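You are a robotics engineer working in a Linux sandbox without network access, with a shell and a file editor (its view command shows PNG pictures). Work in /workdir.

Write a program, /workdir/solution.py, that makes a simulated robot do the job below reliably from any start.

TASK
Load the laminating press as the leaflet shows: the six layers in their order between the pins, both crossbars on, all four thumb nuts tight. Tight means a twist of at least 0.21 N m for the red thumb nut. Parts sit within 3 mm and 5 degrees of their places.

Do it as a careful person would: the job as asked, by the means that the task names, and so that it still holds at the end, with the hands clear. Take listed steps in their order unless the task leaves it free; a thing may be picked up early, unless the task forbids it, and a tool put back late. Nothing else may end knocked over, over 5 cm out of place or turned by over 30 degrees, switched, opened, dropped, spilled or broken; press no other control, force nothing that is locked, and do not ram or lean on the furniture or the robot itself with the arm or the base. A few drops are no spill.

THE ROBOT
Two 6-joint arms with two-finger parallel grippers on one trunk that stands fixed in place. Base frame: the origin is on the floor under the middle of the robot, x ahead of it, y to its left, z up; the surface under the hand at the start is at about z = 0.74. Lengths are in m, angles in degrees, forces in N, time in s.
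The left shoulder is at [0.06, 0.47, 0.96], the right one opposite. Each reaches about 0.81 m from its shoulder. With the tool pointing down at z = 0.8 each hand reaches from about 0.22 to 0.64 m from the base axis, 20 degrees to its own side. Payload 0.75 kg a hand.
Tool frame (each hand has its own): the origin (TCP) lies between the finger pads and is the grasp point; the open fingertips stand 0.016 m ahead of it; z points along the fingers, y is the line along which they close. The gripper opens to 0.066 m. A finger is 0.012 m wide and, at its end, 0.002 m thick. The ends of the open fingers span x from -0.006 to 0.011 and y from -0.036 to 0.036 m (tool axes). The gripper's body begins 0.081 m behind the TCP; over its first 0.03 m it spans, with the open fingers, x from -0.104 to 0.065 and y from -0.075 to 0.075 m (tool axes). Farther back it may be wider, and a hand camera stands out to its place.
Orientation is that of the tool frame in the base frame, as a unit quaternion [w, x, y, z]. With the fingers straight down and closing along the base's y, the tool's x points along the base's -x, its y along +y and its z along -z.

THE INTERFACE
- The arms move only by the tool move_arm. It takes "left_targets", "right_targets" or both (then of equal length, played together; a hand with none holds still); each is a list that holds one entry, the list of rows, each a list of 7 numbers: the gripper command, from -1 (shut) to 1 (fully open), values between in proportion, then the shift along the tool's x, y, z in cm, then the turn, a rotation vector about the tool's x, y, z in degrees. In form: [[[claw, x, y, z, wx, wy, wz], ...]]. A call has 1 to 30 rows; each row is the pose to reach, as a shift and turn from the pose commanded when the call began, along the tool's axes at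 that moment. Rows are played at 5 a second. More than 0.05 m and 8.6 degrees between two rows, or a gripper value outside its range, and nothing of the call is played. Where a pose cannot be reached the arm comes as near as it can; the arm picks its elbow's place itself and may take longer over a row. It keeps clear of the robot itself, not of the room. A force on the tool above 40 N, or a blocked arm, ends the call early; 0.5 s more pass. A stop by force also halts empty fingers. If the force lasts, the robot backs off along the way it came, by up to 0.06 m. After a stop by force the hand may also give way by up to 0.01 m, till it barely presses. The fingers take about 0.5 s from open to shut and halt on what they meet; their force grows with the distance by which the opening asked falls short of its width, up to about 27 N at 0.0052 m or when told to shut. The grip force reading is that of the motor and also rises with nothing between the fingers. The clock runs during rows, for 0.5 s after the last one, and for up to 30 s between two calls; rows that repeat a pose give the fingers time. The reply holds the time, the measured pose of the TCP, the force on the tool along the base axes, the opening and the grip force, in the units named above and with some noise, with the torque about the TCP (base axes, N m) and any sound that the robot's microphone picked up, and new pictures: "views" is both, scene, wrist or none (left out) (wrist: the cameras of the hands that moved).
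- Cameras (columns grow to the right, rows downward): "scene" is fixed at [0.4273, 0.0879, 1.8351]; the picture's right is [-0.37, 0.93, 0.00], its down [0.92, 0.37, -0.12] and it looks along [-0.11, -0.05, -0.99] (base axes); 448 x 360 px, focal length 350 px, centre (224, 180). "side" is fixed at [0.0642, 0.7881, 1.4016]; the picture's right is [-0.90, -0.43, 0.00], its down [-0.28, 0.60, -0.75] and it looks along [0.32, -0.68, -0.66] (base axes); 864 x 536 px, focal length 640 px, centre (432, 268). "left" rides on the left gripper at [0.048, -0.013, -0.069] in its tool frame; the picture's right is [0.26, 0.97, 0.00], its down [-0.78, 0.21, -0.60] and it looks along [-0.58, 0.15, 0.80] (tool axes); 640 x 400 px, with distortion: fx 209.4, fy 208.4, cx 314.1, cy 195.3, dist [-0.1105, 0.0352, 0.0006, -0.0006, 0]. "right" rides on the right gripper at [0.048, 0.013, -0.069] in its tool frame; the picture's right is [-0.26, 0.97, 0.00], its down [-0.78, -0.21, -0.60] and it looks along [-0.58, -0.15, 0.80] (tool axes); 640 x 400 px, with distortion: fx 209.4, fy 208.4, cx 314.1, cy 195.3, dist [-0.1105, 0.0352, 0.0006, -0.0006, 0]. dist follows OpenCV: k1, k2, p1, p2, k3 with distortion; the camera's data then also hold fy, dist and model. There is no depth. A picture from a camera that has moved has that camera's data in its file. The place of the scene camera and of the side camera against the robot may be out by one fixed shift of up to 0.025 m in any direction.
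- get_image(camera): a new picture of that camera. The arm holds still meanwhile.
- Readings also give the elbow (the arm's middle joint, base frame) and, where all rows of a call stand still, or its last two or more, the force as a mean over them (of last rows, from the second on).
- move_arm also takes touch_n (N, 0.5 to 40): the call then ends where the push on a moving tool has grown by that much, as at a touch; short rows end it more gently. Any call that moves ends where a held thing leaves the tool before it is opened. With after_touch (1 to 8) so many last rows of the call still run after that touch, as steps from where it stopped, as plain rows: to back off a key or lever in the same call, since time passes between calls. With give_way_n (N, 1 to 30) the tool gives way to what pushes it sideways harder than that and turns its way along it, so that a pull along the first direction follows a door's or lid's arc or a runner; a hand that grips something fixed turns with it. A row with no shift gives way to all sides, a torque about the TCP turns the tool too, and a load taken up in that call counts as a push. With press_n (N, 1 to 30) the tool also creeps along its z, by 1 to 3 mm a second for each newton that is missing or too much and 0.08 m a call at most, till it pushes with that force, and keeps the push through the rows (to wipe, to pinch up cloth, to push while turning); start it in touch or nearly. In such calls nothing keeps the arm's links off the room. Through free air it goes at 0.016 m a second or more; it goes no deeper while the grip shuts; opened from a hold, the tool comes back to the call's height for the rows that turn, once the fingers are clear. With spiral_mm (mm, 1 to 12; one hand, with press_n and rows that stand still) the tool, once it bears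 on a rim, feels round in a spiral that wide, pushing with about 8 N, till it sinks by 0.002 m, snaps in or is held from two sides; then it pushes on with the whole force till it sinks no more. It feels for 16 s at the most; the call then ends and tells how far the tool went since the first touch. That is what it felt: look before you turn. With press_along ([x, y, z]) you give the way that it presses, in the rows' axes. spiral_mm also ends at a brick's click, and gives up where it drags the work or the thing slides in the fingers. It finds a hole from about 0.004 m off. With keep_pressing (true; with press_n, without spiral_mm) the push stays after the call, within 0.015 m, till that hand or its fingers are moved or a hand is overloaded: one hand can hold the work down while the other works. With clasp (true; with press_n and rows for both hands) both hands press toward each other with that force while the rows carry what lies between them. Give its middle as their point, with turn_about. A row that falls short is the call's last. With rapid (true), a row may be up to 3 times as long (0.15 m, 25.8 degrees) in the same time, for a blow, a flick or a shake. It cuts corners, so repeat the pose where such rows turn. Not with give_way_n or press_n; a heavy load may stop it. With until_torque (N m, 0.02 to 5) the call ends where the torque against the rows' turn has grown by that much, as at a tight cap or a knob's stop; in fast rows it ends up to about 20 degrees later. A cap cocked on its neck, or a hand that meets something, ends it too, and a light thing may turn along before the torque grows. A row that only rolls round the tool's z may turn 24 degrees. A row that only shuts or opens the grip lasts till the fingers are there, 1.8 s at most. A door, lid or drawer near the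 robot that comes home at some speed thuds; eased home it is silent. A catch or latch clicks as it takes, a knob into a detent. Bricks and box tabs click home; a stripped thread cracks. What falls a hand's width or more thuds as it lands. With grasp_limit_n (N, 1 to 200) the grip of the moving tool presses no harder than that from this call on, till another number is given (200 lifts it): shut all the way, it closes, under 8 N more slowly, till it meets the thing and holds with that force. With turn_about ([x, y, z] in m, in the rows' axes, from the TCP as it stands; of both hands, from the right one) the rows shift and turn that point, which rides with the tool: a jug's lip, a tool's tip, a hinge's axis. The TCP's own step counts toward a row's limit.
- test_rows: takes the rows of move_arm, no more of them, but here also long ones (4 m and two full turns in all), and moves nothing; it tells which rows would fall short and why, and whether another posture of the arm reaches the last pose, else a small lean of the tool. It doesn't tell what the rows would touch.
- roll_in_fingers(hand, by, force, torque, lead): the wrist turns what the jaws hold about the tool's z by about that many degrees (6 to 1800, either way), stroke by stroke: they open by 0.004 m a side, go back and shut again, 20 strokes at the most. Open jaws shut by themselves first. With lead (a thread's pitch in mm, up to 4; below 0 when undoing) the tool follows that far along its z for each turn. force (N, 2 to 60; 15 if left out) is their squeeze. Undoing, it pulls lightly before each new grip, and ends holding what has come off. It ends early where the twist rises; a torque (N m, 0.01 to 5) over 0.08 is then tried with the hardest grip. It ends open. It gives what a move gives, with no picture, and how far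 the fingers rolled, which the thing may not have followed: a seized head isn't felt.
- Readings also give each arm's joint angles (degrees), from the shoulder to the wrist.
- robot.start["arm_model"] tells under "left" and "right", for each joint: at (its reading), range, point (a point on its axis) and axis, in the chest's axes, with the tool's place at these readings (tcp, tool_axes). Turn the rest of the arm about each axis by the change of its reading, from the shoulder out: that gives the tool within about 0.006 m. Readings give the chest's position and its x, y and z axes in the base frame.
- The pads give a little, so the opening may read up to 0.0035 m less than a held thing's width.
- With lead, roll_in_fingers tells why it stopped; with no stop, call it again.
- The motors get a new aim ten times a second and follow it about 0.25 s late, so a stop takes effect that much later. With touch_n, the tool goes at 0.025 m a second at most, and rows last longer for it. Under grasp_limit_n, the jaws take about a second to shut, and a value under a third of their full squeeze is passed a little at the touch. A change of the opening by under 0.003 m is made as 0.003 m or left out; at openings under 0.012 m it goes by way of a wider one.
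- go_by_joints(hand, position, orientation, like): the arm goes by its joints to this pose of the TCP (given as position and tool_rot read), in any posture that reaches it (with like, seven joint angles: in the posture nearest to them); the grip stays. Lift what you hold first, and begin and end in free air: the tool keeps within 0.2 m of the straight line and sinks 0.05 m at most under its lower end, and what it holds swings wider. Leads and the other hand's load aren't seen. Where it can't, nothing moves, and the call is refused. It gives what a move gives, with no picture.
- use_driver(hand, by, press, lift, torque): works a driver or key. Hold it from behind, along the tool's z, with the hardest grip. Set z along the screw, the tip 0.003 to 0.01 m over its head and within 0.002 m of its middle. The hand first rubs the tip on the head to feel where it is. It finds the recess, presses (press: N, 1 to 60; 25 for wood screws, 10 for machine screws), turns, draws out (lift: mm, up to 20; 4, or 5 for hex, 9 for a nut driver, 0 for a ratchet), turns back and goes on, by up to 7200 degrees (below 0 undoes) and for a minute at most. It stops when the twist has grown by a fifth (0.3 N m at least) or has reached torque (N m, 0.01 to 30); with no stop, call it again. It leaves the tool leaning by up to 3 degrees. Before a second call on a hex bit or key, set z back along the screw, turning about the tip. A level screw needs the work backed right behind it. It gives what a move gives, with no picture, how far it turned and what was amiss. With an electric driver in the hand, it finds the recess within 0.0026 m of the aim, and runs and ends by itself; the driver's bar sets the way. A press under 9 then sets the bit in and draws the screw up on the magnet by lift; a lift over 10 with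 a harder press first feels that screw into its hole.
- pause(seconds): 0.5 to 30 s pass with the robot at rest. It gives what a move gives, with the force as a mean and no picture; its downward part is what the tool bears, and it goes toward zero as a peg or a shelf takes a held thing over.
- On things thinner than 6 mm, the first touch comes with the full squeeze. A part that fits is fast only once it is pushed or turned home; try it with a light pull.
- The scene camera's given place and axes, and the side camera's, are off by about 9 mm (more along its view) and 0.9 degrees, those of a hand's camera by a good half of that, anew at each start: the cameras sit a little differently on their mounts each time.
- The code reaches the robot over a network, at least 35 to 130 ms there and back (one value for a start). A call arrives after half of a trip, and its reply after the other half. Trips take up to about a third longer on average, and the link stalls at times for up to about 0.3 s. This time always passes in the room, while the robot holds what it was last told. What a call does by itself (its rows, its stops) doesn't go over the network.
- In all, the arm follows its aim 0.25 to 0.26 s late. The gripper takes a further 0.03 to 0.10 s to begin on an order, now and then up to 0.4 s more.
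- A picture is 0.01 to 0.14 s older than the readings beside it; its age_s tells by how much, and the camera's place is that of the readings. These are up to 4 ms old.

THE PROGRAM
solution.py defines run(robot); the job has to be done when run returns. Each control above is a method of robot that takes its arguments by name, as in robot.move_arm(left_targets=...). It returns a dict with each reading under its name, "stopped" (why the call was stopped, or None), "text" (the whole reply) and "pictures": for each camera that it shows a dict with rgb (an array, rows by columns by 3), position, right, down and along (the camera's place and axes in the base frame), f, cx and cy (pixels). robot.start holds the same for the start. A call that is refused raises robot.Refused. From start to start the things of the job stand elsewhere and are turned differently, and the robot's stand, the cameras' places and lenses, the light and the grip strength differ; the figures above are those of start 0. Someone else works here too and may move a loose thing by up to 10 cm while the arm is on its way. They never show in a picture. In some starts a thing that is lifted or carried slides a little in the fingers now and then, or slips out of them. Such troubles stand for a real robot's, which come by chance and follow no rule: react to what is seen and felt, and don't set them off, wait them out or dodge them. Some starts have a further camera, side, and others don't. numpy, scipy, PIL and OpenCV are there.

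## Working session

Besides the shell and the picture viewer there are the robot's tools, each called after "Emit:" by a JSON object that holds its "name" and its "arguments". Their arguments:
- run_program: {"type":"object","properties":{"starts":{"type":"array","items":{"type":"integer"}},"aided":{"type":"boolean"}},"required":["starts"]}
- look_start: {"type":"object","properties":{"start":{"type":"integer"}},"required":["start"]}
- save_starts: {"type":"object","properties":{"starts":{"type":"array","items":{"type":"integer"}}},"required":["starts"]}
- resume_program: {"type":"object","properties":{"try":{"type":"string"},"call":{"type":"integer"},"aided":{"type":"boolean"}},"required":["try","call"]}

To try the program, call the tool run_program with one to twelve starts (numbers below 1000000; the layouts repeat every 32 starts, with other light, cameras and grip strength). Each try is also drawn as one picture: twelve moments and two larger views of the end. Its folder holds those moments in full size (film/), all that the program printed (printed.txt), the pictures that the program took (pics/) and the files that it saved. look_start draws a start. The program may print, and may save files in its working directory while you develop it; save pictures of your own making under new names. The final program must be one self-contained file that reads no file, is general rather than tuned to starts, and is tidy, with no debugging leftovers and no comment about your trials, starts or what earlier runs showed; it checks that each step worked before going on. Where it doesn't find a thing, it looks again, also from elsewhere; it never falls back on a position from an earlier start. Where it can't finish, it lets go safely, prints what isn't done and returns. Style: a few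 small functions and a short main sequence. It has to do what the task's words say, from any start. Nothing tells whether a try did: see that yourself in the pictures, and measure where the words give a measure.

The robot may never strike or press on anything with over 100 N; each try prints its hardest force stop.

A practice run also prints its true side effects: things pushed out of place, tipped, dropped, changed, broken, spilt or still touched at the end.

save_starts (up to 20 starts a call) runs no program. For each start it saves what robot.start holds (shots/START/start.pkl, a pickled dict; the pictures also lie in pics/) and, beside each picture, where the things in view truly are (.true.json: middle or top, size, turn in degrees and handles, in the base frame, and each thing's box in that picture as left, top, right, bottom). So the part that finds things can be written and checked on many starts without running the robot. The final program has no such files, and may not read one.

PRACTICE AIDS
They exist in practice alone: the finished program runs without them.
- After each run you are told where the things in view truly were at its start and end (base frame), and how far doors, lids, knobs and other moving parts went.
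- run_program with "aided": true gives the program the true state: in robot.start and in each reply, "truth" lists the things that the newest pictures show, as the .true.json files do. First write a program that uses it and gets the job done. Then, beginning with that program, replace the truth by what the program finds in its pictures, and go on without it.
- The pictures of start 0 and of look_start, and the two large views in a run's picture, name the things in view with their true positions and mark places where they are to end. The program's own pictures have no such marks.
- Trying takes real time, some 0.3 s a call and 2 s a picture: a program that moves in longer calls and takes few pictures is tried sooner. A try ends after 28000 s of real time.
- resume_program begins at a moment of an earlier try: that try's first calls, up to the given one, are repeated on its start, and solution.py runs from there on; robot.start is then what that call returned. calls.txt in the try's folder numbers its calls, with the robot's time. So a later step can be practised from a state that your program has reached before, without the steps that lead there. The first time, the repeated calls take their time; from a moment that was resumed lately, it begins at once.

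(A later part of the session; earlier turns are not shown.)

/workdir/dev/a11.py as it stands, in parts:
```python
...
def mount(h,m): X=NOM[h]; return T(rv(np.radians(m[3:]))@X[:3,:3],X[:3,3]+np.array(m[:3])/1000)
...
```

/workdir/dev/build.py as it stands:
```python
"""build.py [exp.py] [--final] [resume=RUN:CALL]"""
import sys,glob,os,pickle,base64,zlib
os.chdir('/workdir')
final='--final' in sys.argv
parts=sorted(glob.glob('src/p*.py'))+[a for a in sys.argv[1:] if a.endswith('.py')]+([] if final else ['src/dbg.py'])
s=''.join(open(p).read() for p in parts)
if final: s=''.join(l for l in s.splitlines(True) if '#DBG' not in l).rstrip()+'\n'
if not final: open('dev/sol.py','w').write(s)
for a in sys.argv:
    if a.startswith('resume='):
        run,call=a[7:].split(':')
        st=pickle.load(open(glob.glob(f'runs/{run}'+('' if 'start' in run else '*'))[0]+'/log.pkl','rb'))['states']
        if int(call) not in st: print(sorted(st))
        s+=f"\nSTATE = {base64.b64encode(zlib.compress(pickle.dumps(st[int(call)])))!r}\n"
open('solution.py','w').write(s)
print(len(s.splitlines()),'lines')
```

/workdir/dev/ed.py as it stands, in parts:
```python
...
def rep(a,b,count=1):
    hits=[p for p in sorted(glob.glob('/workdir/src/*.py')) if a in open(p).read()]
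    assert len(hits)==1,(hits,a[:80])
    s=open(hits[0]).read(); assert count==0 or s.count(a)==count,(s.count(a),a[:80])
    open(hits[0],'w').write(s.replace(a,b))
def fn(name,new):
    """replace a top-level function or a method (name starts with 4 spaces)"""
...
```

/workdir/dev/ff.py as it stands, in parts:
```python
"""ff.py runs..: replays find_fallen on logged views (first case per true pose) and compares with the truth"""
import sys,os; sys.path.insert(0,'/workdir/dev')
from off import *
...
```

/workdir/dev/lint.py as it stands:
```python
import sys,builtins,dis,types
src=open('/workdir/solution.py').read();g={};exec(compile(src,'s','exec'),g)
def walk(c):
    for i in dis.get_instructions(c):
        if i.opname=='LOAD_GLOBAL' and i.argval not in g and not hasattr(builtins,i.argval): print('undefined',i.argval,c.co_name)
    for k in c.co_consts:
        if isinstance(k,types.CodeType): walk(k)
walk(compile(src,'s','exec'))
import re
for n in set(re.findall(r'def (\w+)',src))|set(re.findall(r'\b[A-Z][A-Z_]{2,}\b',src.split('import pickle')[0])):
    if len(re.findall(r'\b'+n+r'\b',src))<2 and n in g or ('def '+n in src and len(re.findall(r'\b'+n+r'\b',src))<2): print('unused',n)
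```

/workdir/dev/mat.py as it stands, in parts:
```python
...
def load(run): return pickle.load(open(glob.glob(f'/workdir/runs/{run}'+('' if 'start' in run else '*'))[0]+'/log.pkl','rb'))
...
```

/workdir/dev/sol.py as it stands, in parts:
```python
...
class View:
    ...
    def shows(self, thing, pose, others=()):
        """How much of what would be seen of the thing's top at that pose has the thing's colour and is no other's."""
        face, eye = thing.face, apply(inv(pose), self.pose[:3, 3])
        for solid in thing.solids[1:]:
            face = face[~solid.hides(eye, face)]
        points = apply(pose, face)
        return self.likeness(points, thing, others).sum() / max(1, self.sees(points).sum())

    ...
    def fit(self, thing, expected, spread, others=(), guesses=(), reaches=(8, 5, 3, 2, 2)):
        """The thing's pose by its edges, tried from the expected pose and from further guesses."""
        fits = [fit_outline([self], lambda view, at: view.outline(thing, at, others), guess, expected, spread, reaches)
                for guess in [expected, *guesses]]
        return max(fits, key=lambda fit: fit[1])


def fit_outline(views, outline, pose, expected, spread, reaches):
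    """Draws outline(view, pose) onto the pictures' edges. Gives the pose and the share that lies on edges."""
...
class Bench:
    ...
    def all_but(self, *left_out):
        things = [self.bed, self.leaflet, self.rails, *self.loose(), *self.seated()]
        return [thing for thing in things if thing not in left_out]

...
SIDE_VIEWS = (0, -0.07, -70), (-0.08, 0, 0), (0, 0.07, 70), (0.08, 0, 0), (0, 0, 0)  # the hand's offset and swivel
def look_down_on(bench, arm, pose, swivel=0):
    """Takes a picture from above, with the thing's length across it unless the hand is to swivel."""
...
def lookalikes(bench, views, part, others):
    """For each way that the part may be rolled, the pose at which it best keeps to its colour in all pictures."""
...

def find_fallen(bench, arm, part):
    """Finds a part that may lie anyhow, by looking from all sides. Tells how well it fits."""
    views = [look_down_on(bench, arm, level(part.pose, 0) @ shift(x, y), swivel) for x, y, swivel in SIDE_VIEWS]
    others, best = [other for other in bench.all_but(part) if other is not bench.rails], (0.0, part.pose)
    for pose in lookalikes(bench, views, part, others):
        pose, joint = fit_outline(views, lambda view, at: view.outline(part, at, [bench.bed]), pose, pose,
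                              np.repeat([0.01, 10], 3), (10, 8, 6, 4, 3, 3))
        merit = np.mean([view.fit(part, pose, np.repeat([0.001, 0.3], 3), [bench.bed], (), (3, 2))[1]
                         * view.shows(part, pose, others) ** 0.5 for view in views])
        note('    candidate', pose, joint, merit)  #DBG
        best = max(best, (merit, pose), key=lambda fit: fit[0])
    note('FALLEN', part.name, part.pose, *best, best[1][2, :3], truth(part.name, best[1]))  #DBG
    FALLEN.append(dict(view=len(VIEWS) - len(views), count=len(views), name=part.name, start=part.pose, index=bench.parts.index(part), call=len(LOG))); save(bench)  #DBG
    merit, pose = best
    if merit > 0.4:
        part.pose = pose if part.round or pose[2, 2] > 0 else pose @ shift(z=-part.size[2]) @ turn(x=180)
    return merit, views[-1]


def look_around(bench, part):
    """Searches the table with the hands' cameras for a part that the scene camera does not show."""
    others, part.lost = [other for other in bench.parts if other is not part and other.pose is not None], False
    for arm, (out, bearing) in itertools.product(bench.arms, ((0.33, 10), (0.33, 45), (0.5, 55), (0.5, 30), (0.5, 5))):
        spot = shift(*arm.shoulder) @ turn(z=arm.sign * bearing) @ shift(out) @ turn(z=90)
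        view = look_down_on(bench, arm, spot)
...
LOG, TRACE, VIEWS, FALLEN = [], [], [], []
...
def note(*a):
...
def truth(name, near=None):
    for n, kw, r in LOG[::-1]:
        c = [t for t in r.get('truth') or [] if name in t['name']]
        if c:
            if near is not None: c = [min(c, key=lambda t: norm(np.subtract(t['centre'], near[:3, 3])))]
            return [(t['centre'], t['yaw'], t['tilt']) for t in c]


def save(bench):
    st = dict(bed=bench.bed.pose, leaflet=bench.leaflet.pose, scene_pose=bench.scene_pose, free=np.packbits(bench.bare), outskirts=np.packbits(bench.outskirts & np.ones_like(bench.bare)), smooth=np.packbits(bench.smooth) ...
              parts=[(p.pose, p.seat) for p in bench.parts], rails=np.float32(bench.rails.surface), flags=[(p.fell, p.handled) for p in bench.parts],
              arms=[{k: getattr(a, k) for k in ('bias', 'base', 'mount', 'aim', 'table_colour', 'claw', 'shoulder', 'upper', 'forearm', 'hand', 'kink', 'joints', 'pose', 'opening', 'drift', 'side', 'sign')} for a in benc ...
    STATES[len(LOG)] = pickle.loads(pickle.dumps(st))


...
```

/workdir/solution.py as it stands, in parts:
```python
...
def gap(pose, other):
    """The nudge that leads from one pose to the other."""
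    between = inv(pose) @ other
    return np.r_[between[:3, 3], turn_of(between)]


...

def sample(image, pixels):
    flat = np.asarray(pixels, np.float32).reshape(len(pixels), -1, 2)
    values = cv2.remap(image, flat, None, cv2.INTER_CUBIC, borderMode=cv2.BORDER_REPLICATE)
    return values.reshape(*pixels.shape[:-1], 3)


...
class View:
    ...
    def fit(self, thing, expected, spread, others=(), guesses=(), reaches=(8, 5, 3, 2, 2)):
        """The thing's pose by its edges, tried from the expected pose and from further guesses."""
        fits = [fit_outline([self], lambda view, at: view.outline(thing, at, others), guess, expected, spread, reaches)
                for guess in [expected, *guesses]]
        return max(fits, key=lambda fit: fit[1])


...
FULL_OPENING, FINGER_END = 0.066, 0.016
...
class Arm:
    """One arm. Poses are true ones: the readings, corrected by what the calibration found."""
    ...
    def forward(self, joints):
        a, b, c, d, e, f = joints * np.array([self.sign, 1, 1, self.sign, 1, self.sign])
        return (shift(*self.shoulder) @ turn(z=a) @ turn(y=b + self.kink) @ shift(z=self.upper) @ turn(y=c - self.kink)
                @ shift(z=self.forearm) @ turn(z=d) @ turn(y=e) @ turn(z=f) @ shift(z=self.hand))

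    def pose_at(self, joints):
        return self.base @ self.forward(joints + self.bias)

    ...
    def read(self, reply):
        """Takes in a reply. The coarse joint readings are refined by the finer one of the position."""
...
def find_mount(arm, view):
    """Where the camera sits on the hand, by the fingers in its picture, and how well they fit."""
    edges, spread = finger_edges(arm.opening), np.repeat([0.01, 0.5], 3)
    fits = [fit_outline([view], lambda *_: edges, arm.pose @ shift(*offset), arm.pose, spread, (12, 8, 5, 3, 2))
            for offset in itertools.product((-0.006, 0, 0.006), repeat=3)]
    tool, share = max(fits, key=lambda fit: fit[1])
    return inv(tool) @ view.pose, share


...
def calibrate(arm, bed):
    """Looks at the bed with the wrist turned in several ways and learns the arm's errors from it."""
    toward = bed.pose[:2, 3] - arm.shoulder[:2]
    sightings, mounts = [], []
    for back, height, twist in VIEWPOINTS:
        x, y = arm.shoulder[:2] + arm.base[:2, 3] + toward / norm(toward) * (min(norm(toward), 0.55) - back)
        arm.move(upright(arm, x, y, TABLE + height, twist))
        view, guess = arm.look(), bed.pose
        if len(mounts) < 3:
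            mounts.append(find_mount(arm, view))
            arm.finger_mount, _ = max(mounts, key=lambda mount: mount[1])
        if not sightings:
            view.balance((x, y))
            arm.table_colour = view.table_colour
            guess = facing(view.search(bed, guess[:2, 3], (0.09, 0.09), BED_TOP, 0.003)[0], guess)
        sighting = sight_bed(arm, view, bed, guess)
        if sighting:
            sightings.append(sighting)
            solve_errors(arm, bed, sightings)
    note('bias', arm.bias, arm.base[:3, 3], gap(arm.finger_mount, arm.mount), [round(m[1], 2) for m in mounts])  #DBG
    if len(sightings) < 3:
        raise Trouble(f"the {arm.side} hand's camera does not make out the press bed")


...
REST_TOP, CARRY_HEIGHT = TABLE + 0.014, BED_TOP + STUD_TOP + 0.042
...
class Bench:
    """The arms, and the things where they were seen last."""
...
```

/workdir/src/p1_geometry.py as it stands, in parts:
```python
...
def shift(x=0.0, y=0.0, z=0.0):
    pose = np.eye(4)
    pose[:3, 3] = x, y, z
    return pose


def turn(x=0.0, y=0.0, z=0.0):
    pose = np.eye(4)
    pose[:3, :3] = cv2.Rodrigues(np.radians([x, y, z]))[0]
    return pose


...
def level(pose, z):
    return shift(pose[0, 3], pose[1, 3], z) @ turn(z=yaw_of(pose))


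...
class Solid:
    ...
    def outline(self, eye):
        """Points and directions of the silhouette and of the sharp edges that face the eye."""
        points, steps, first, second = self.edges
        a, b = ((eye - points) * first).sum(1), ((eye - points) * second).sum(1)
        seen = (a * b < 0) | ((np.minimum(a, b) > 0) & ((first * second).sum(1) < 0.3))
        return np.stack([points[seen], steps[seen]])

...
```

```bash
cd /workdir && cat dev/ed.py dev/off.py dev/t2.py | head -120; cat > /tmp/e.py <<'EOF'
import sys; sys.path.insert(0,'/workdir/dev')
from ed import *
fn('find_fallen', '''def find_fallen(bench, arm, part):
    """Finds a part that may lie anyhow, by looking from all sides. Tells how well it fits."""
    def fitted(guess, tilt, reaches):
        spread = np.r_[0.01, 0.01, 0.01, np.maximum(tilt, 10 * abs(guess[2, :3]))]
        pose, _ = fit_outline(views, lambda view, at: view.outline(part, at, [bed]), guess, guess, spread, reaches)
        merit = np.mean([view.fit(part, pose, np.repeat([0.001, 0.3], 3), [bed], (), (3, 2))[1]
                         * view.shows(part, pose, others) ** 0.5 for view in views])
        note('    candidate', tilt, pose, merit)  #DBG
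        return pose, merit

    views = [look_down_on(bench, arm, level(part.pose, 0) @ shift(x, y), swivel) for x, y, swivel in SIDE_VIEWS]
    bed, others = bench.bed, bench.all_but(part, bench.rails)
    fits = [fitted(guess, 10, (10, 8, 6, 4, 3, 3)) for guess in lookalikes(bench, views, part, others)]
    pose, merit = max(fits, key=lambda fit: fit[1])
    flat = max((fitted(shift(z=z) @ laid_flat(part, pose), 0.05, (5, 3, 2, 2)) for z in (-0.003, 0, 0.003)),
               key=lambda fit: fit[1])
    if flat[1] > merit - 0.05:
        pose, merit = flat
    note('FALLEN', part.name, part.pose, merit, pose, pose[2, :3], truth(part.name, pose))  #DBG
    FALLEN.append(dict(view=len(VIEWS) - len(views), count=len(views), name=part.name, start=part.pose, index=bench.parts.index(part), call=len(LOG))); save(bench)  #DBG
    if merit > 0.4:
        part.pose = pose if part.round or pose[2, 2] > 0 else pose @ shift(z=-part.size[2]) @ turn(x=180)
    return merit, views[-1]
''')
rep('''def find_fallen(''','''def laid_flat(part, pose):
    """The nearest pose at which one of the part's faces is level."""
    up, middle = pose[2, :3], shift(z=-part.size[2] / 2)
    tip = Rotation.align_vectors([up], [up * (abs(up) == abs(up).max())])[0].as_rotvec(degrees=True)
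    return pose @ middle @ turn(*tip) @ inv(middle)


def find_fallen(''')
EOF
python3 /tmp/e.py && python3 dev/build.py && V=1 python3 dev/ff.py 028_start101 037_start324 | cut -c1-200
```

```text
import glob
def rep(a,b,count=1):
    hits=[p for p in sorted(glob.glob('/workdir/src/*.py')) if a in open(p).read()]
    assert len(hits)==1,(hits,a[:80])
    s=open(hits[0]).read(); assert count==0 or s.count(a)==count,(s.count(a),a[:80])
    open(hits[0],'w').write(s.replace(a,b))
def fn(name,new):
    """replace a top-level function or a method (name starts with 4 spaces)"""
    import re
    ind=name[:len(name)-len(name.lstrip())];name=name.strip()
    pat=re.compile(r'^'+ind+r'def '+name+r'\(.*?\n(?=\n*(?:'+(r' {0,4}' if ind else '')+r'\S|\Z))',re.S|re.M)
    hits=[p for p in sorted(glob.glob('/workdir/src/p*.py')) if pat.search(open(p).read())]
    assert len(hits)==1,(hits,name)
    s=open(hits[0]).read();m=pat.search(s)
    rest=s[m.end():]
    open(hits[0],'w').write(s[:m.start()]+(new.strip('\n')+'\n'+rest if new else rest.lstrip('\n')))
import sys; sys.path.insert(0,'/workdir/dev')
from mat import *
def thing(name,pose=None):
    t=press_bed() if name=='press bed' else leaflet() if name=='leaflet' else next(p for p in all_parts() if p.name==name)
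    t.pose=pose; return t
import sys,re,json; sys.path.insert(0,'/workdir/dev')
from off import *
import sol
from PIL import Image
L=load('037_start315');b=restore(None,L['states'][84]);arm=b.arms[1]
def pv(n):
    p=json.load(open(f'runs/038_start5003/pics/{n}.json'));p['rgb']=np.array(Image.open(f'runs/038_start5003/pics/{n}.png').convert('RGB'))
    return View(p,camera_pose(p))
v0=pv('045_right');v0.balance((.35,-.15))
b.bed.pose=shift(.374,-.01,BED_TOP)@turn(z=62)
for p in b.parts: p.pose=p.seat=None
b.parts[0].seat=shift(z=.005);b.set_bed(b.bed.pose)
V=[]
for n in ('278_right','282_right','286_right'):
    v=pv(n);v.table_colour=v0.table_colour
    arm.pose=v.pose@inv(arm.mount);arm.opening=.066;m,s=find_mount(arm,v)
    bl=lambda:[(v.pose@inv(m)@shift(y=s*.033),so) for s,so in arm.blinds.items()]
    v.blinds=bl()
    _,rel,_=sight_bed(arm,v,b.bed,b.bed.pose);v.pose=b.bed.pose@inv(rel);v.blinds=bl();V.append(v);print(sol.TRACE[-1])
import time
sol.SIDE_VIEWS=sol.SIDE_VIEWS[:3]
it=iter(V);sol.look_down_on=lambda *a:next(it)
p=b.parts[1];p.pose=shift(.40,-.03,REST_TOP)@turn(z=62);sol.TRACE.clear();t=time.time()
find_fallen(b,arm,p);print('\n'.join(sol.TRACE),time.time()-t)
b.rails.surface=b.rails.surface[:0]
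g=plan_grasp(b,arm,p,shift(.4,-.4,.742),ALL_LEANS);print(g)
1692 lines
028_start101 19 cork pad 0.89 [ 1. -0.  0.] tilt 0 0 
028_start101 66 black ca 0.88 [-5. -1. -3.] tilt 0 0 
028_start101 89 crossbar 0.87 [-1. -2. -1.] tilt 0 0 
028_start101 102 thumb nu 0.88 [-3. -2. -3.] tilt 0 0 
037_start324 45 plywood  0.88 [ 0. -1. -1.] tilt 0 0 
037_start324 91 crossbar 0.88 [3. 2. 1.] tilt 0 0 
```

```bash
cd /workdir && (python3 dev/ff.py 028_start111 028_start113 028_start114 028_start115 028_start116 > /tmp/a.txt & python3 dev/ff.py 028_start120 028_start121 028_start86 028_start98 028_start122 028_start107 > /tmp/b.txt; wait); cat /tmp/a.txt /tmp/b.txt; python3 dev/t2.py | tail -8 | cut -c1-200
```

```text
028_start111 19 cork pad 0.8 [ 1. -0. -1.] tilt 18 -2 
028_start113 35 green ba 0.94 [-0. -1. -1.] tilt 17 1 
028_start113 40 green ba 0.88 [ 1.  1. -1.] tilt 86 0 
028_start114 19 cork pad 0.91 [1. 0. 0.] tilt 8 1 
028_start114 76 green ba 0.91 [ 3. -1. -3.] tilt 0 0 
028_start115 39 plywood  0.87 [-6.  1. -1.] tilt 2 -2 
028_start115 52 white la 0.92 [-4.  0. -1.] tilt 5 0 
028_start115 65 cork pad 0.9 [ 4.  1. -1.] tilt 0 0 
028_start115 91 crossbar 0.91 [ 1.  5. -1.] tilt 90 0 
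028_start115 98 crossbar 0.82 [ 7.  2. -1.] tilt 90 -5 
028_start115 105 crossbar 0.87 [ 6.  2. -2.] tilt 180 4 
028_start115 118 thumb nu 0.83 [-4.  2. -3.] tilt 90 0 
028_start116 18 cork pad 0.9 [-2.  1. -2.] tilt 0 0 
028_start116 30 plywood  0.85 [ 0. -1.  0.] tilt 0 0 
028_start116 59 white la 0.9 [-2.  0.  1.] tilt 21 1 
028_start116 85 crossbar 0.88 [-1.  0. -0.] tilt 0 0 
028_start120 78 crossbar 0.85 [-1. -2.  1.] tilt 180 0 
028_start121 56 white la 0.9 [ 1. -2. -2.] tilt 5 -5 
028_start121 72 black ca 0.8 [1. 0. 0.] tilt 0 4 
028_start121 115 thumb nu 0.85 [ 1. -1. -2.] tilt 90 0 
028_start86 19 cork pad 0.91 [-3. -0. -1.] tilt 20 0 
028_start86 40 green ba 0.97 [ 3. -1. -1.] tilt 11 0 
028_start86 52 plywood  0.85 [-6.  0.  0.] tilt 0 0 
028_start86 72 cork pad 0.92 [2. 1. 0.] tilt 0 0 
028_start86 81 black ca 0.9 [5. 0. 1.] tilt 0 4 
028_start86 107 thumb nu 0.9 [-5.  2. -1.] tilt 164 -1 
028_start98 30 green ba 0.95 [-0. -0. -0.] tilt 0 0 
028_start98 44 plywood  0.82 [4. 2. 0.] tilt 7 0 
028_start98 58 white la 0.88 [-0. -1.  2.] tilt 0 0 
028_start98 87 crossbar 0.87 [ 1. -0. -0.] tilt 0 0 
0 v3: FALLEN green backing strip <0.4000 -0.0300 0.7540 y62.0 t0.0> 0.62 <0.4112 -0.0368 0.7932 y62.1 t90.0> [0. 1.00 -0.] None 4.015495300292969
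Grasp(cost=np.float64(4.500000000000001), approach=array([[-1.   ,  0.   ,  0.   ,  0.003],
       [ 0.   ,  0.   ,  1.   , -0.031],
       [-0.   ,  1.   , -0.   , -0.001],
       [ 0.   ,  0.   ,  0.   ,  1.   ]]), held=array([[-1.   ,  0.   ,  0.   ,  0.003],
       [ 0.   ,  0.   ,  1.   , -0.031],
       [-0.   ,  1.   , -0.   , -0.001],
       [ 0.   ,  0.   ,  0.   ,  1.   ]]), opening=np.float64(0.016))
```

```bash
cd /workdir && cat > /tmp/e.py <<'EOF'
import sys; sys.path.insert(0,'/workdir/dev')
from ed import *
rep('''    pose, merit = max(fits, key=lambda fit: fit[1])
    flat = max((fitted(shift(z=z) @ laid_flat(part, pose), 0.05, (5, 3, 2, 2)) for z in (-0.003, 0, 0.003)),
               key=lambda fit: fit[1])
    if flat[1] > merit - 0.05:
        pose, merit = flat
''','''    flat = laid_flat(part, best_of(fits)[0])
    pose, merit = best_of(fits + [fitted(shift(z=z) @ flat, 0.05, (5, 3, 2, 2)) for z in (-0.003, 0, 0.003)])
''')
rep('''        return max(fits, key=lambda fit: fit[1])
''','''        return best_of(fits)
''')
rep('''tool, share = max(fits, key=lambda fit: fit[1])''','''tool, share = best_of(fits)''')
rep('''max(mounts, key=lambda mount: mount[1])''','''best_of(mounts)''')
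rep('''def sample(image''','''def best_of(fits):
    """Of pairs of a pose and its score the one that scores highest."""
    return max(fits, key=lambda fit: fit[1])


def sample(image''')
EOF
python3 /tmp/e.py && python3 dev/build.py && python3 dev/lint.py; awk 'length>120 && !/#DBG/ {print FILENAME": "FNR}' src/p*.py
cat > dev/drop2.py <<'EOF'


RNG = np.random.default_rng()
DROP = dict(at=None, todo=set())
_play = Arm.play


def _dplay(self, aims, **options):
    if self.load is None or id(self.load) not in DROP['todo'] or self.claw != -1 or not DROP.get('armed'):
        return _play(self, aims, **options)
    if DROP['at'] is None:
        DROP['at'] = RNG.uniform(-0.05, 0.10)
    for k, aim in enumerate(aims):
        there = self.pose_at(aim + self.joints - self.aim) @ inv(self.grasp)
        if norm((there - BENCH[0].bed.pose)[:2, 3]) - max(0, CARRY_HEIGHT - 0.012 - there[2, 3]) < DROP['at']:
            origin = self.forward(self.aim)
            if k > 27:
                _play(self, aims[:k - 5]); aims, k, origin = aims[k - 5:], 5, self.forward(self.aim)
            rows = [[-1, *(gap(origin, self.forward(a)) * np.repeat([100, 1], 3)).tolist()] for a in list(aims[:k + 1]) + [aims[min(k + 1, len(aims) - 1)]]]
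            rows[-1][0] = rows[-2][0] = float(min(1, 2 * (self.opening + 0.012) / FULL_OPENING - 1))
            self.read(self.robot.move_arm(**{self.side + '_targets': [rows]}))
            self.aim = aims[min(k + 1, len(aims) - 1)] if not self.reply['stopped'] else self.joints.copy()
            self.robot.pause(seconds=1)
            note('DROPPED', self.load.name, self.pose, gap(BENCH[0].bed.pose, self.pose)[:3] * 1000)
            DROP['todo'].discard(id(self.load)); DROP['at'] = None
            _play(self, [self.aim] * 2, grasp_limit_n=200)
            return False
    return _play(self, aims, **options)


Arm.play = _dplay
BENCH = []
_binit, _put_in, _steps = Bench.__init__, put_in, steps


def _dinit(self, robot, parts):
    _binit(self, robot, parts); BENCH.append(self)
    DROP['todo'] = {id(p) for p in parts if RNG.random() < (0.6 if p.is_layer else 0.0)}


def put_in(*a):
    DROP['armed'] = True
    try:
        return _put_in(*a)
    finally:
        DROP['armed'] = False


def steps(parts):
    return list(_steps(parts))[:6]


def tighten(bench):
    pass


Bench.__init__ = _dinit
EOF
python3 dev/build.py dev/drop2.py; python3 -c "import ast;ast.parse(open('solution.py').read())"; cat dev/fake.py
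```

```text
1694 lines
undefined STATE restore
unused __getattr__
unused restore
1751 lines
import sys; sys.path.insert(0,'/workdir/dev')
from off import *
from b8 import things
class R: pass
def fake(s):
    r=R(); r.start=pickle.load(open(f'/workdir/shots/{s}/start.pkl','rb'))
    b=Bench(r,all_parts()); T=things(s)
    P=lambda t,h: shift(*t['centre'])@shift(z=h)@turn(z=t['yaw'])
    used=[]
    for p in b.parts:
        c=[t for t in T if p.name in t['name'] and t not in used]
        if c: p.pose=P(c[0],p.size[2]/2); used.append(c[0])
    b.bed.pose=level(P([t for t in T if 'press' in t['name']][0],0),BED_TOP)
    p=r.start['pictures']['scene'];v=View(p,camera_pose(p));v.balance(MIDDLE);b.leaflet.pose=b.found=find_leaflet(v)
    for L in [t for t in T if 'leaflet' in t['name']][:1]: b.leaflet.pose=level(shift(*L['centre'])@turn(z=-90+wrap(L['yaw']+90,180)),TABLE)@shift(y=-.0965)@turn(x=63)@shift(y=.1485)
    pts=floor_grid(MIDDLE,HALF,TABLE,CELL); b.free=pts[...,0]>.21
    for t in T:
        if 'rest' in t['name']:
            q=Thing('r','tan',t['size']); q.pose=P(t,0); b.free&=~beside(q,pts,0)
    return b
```

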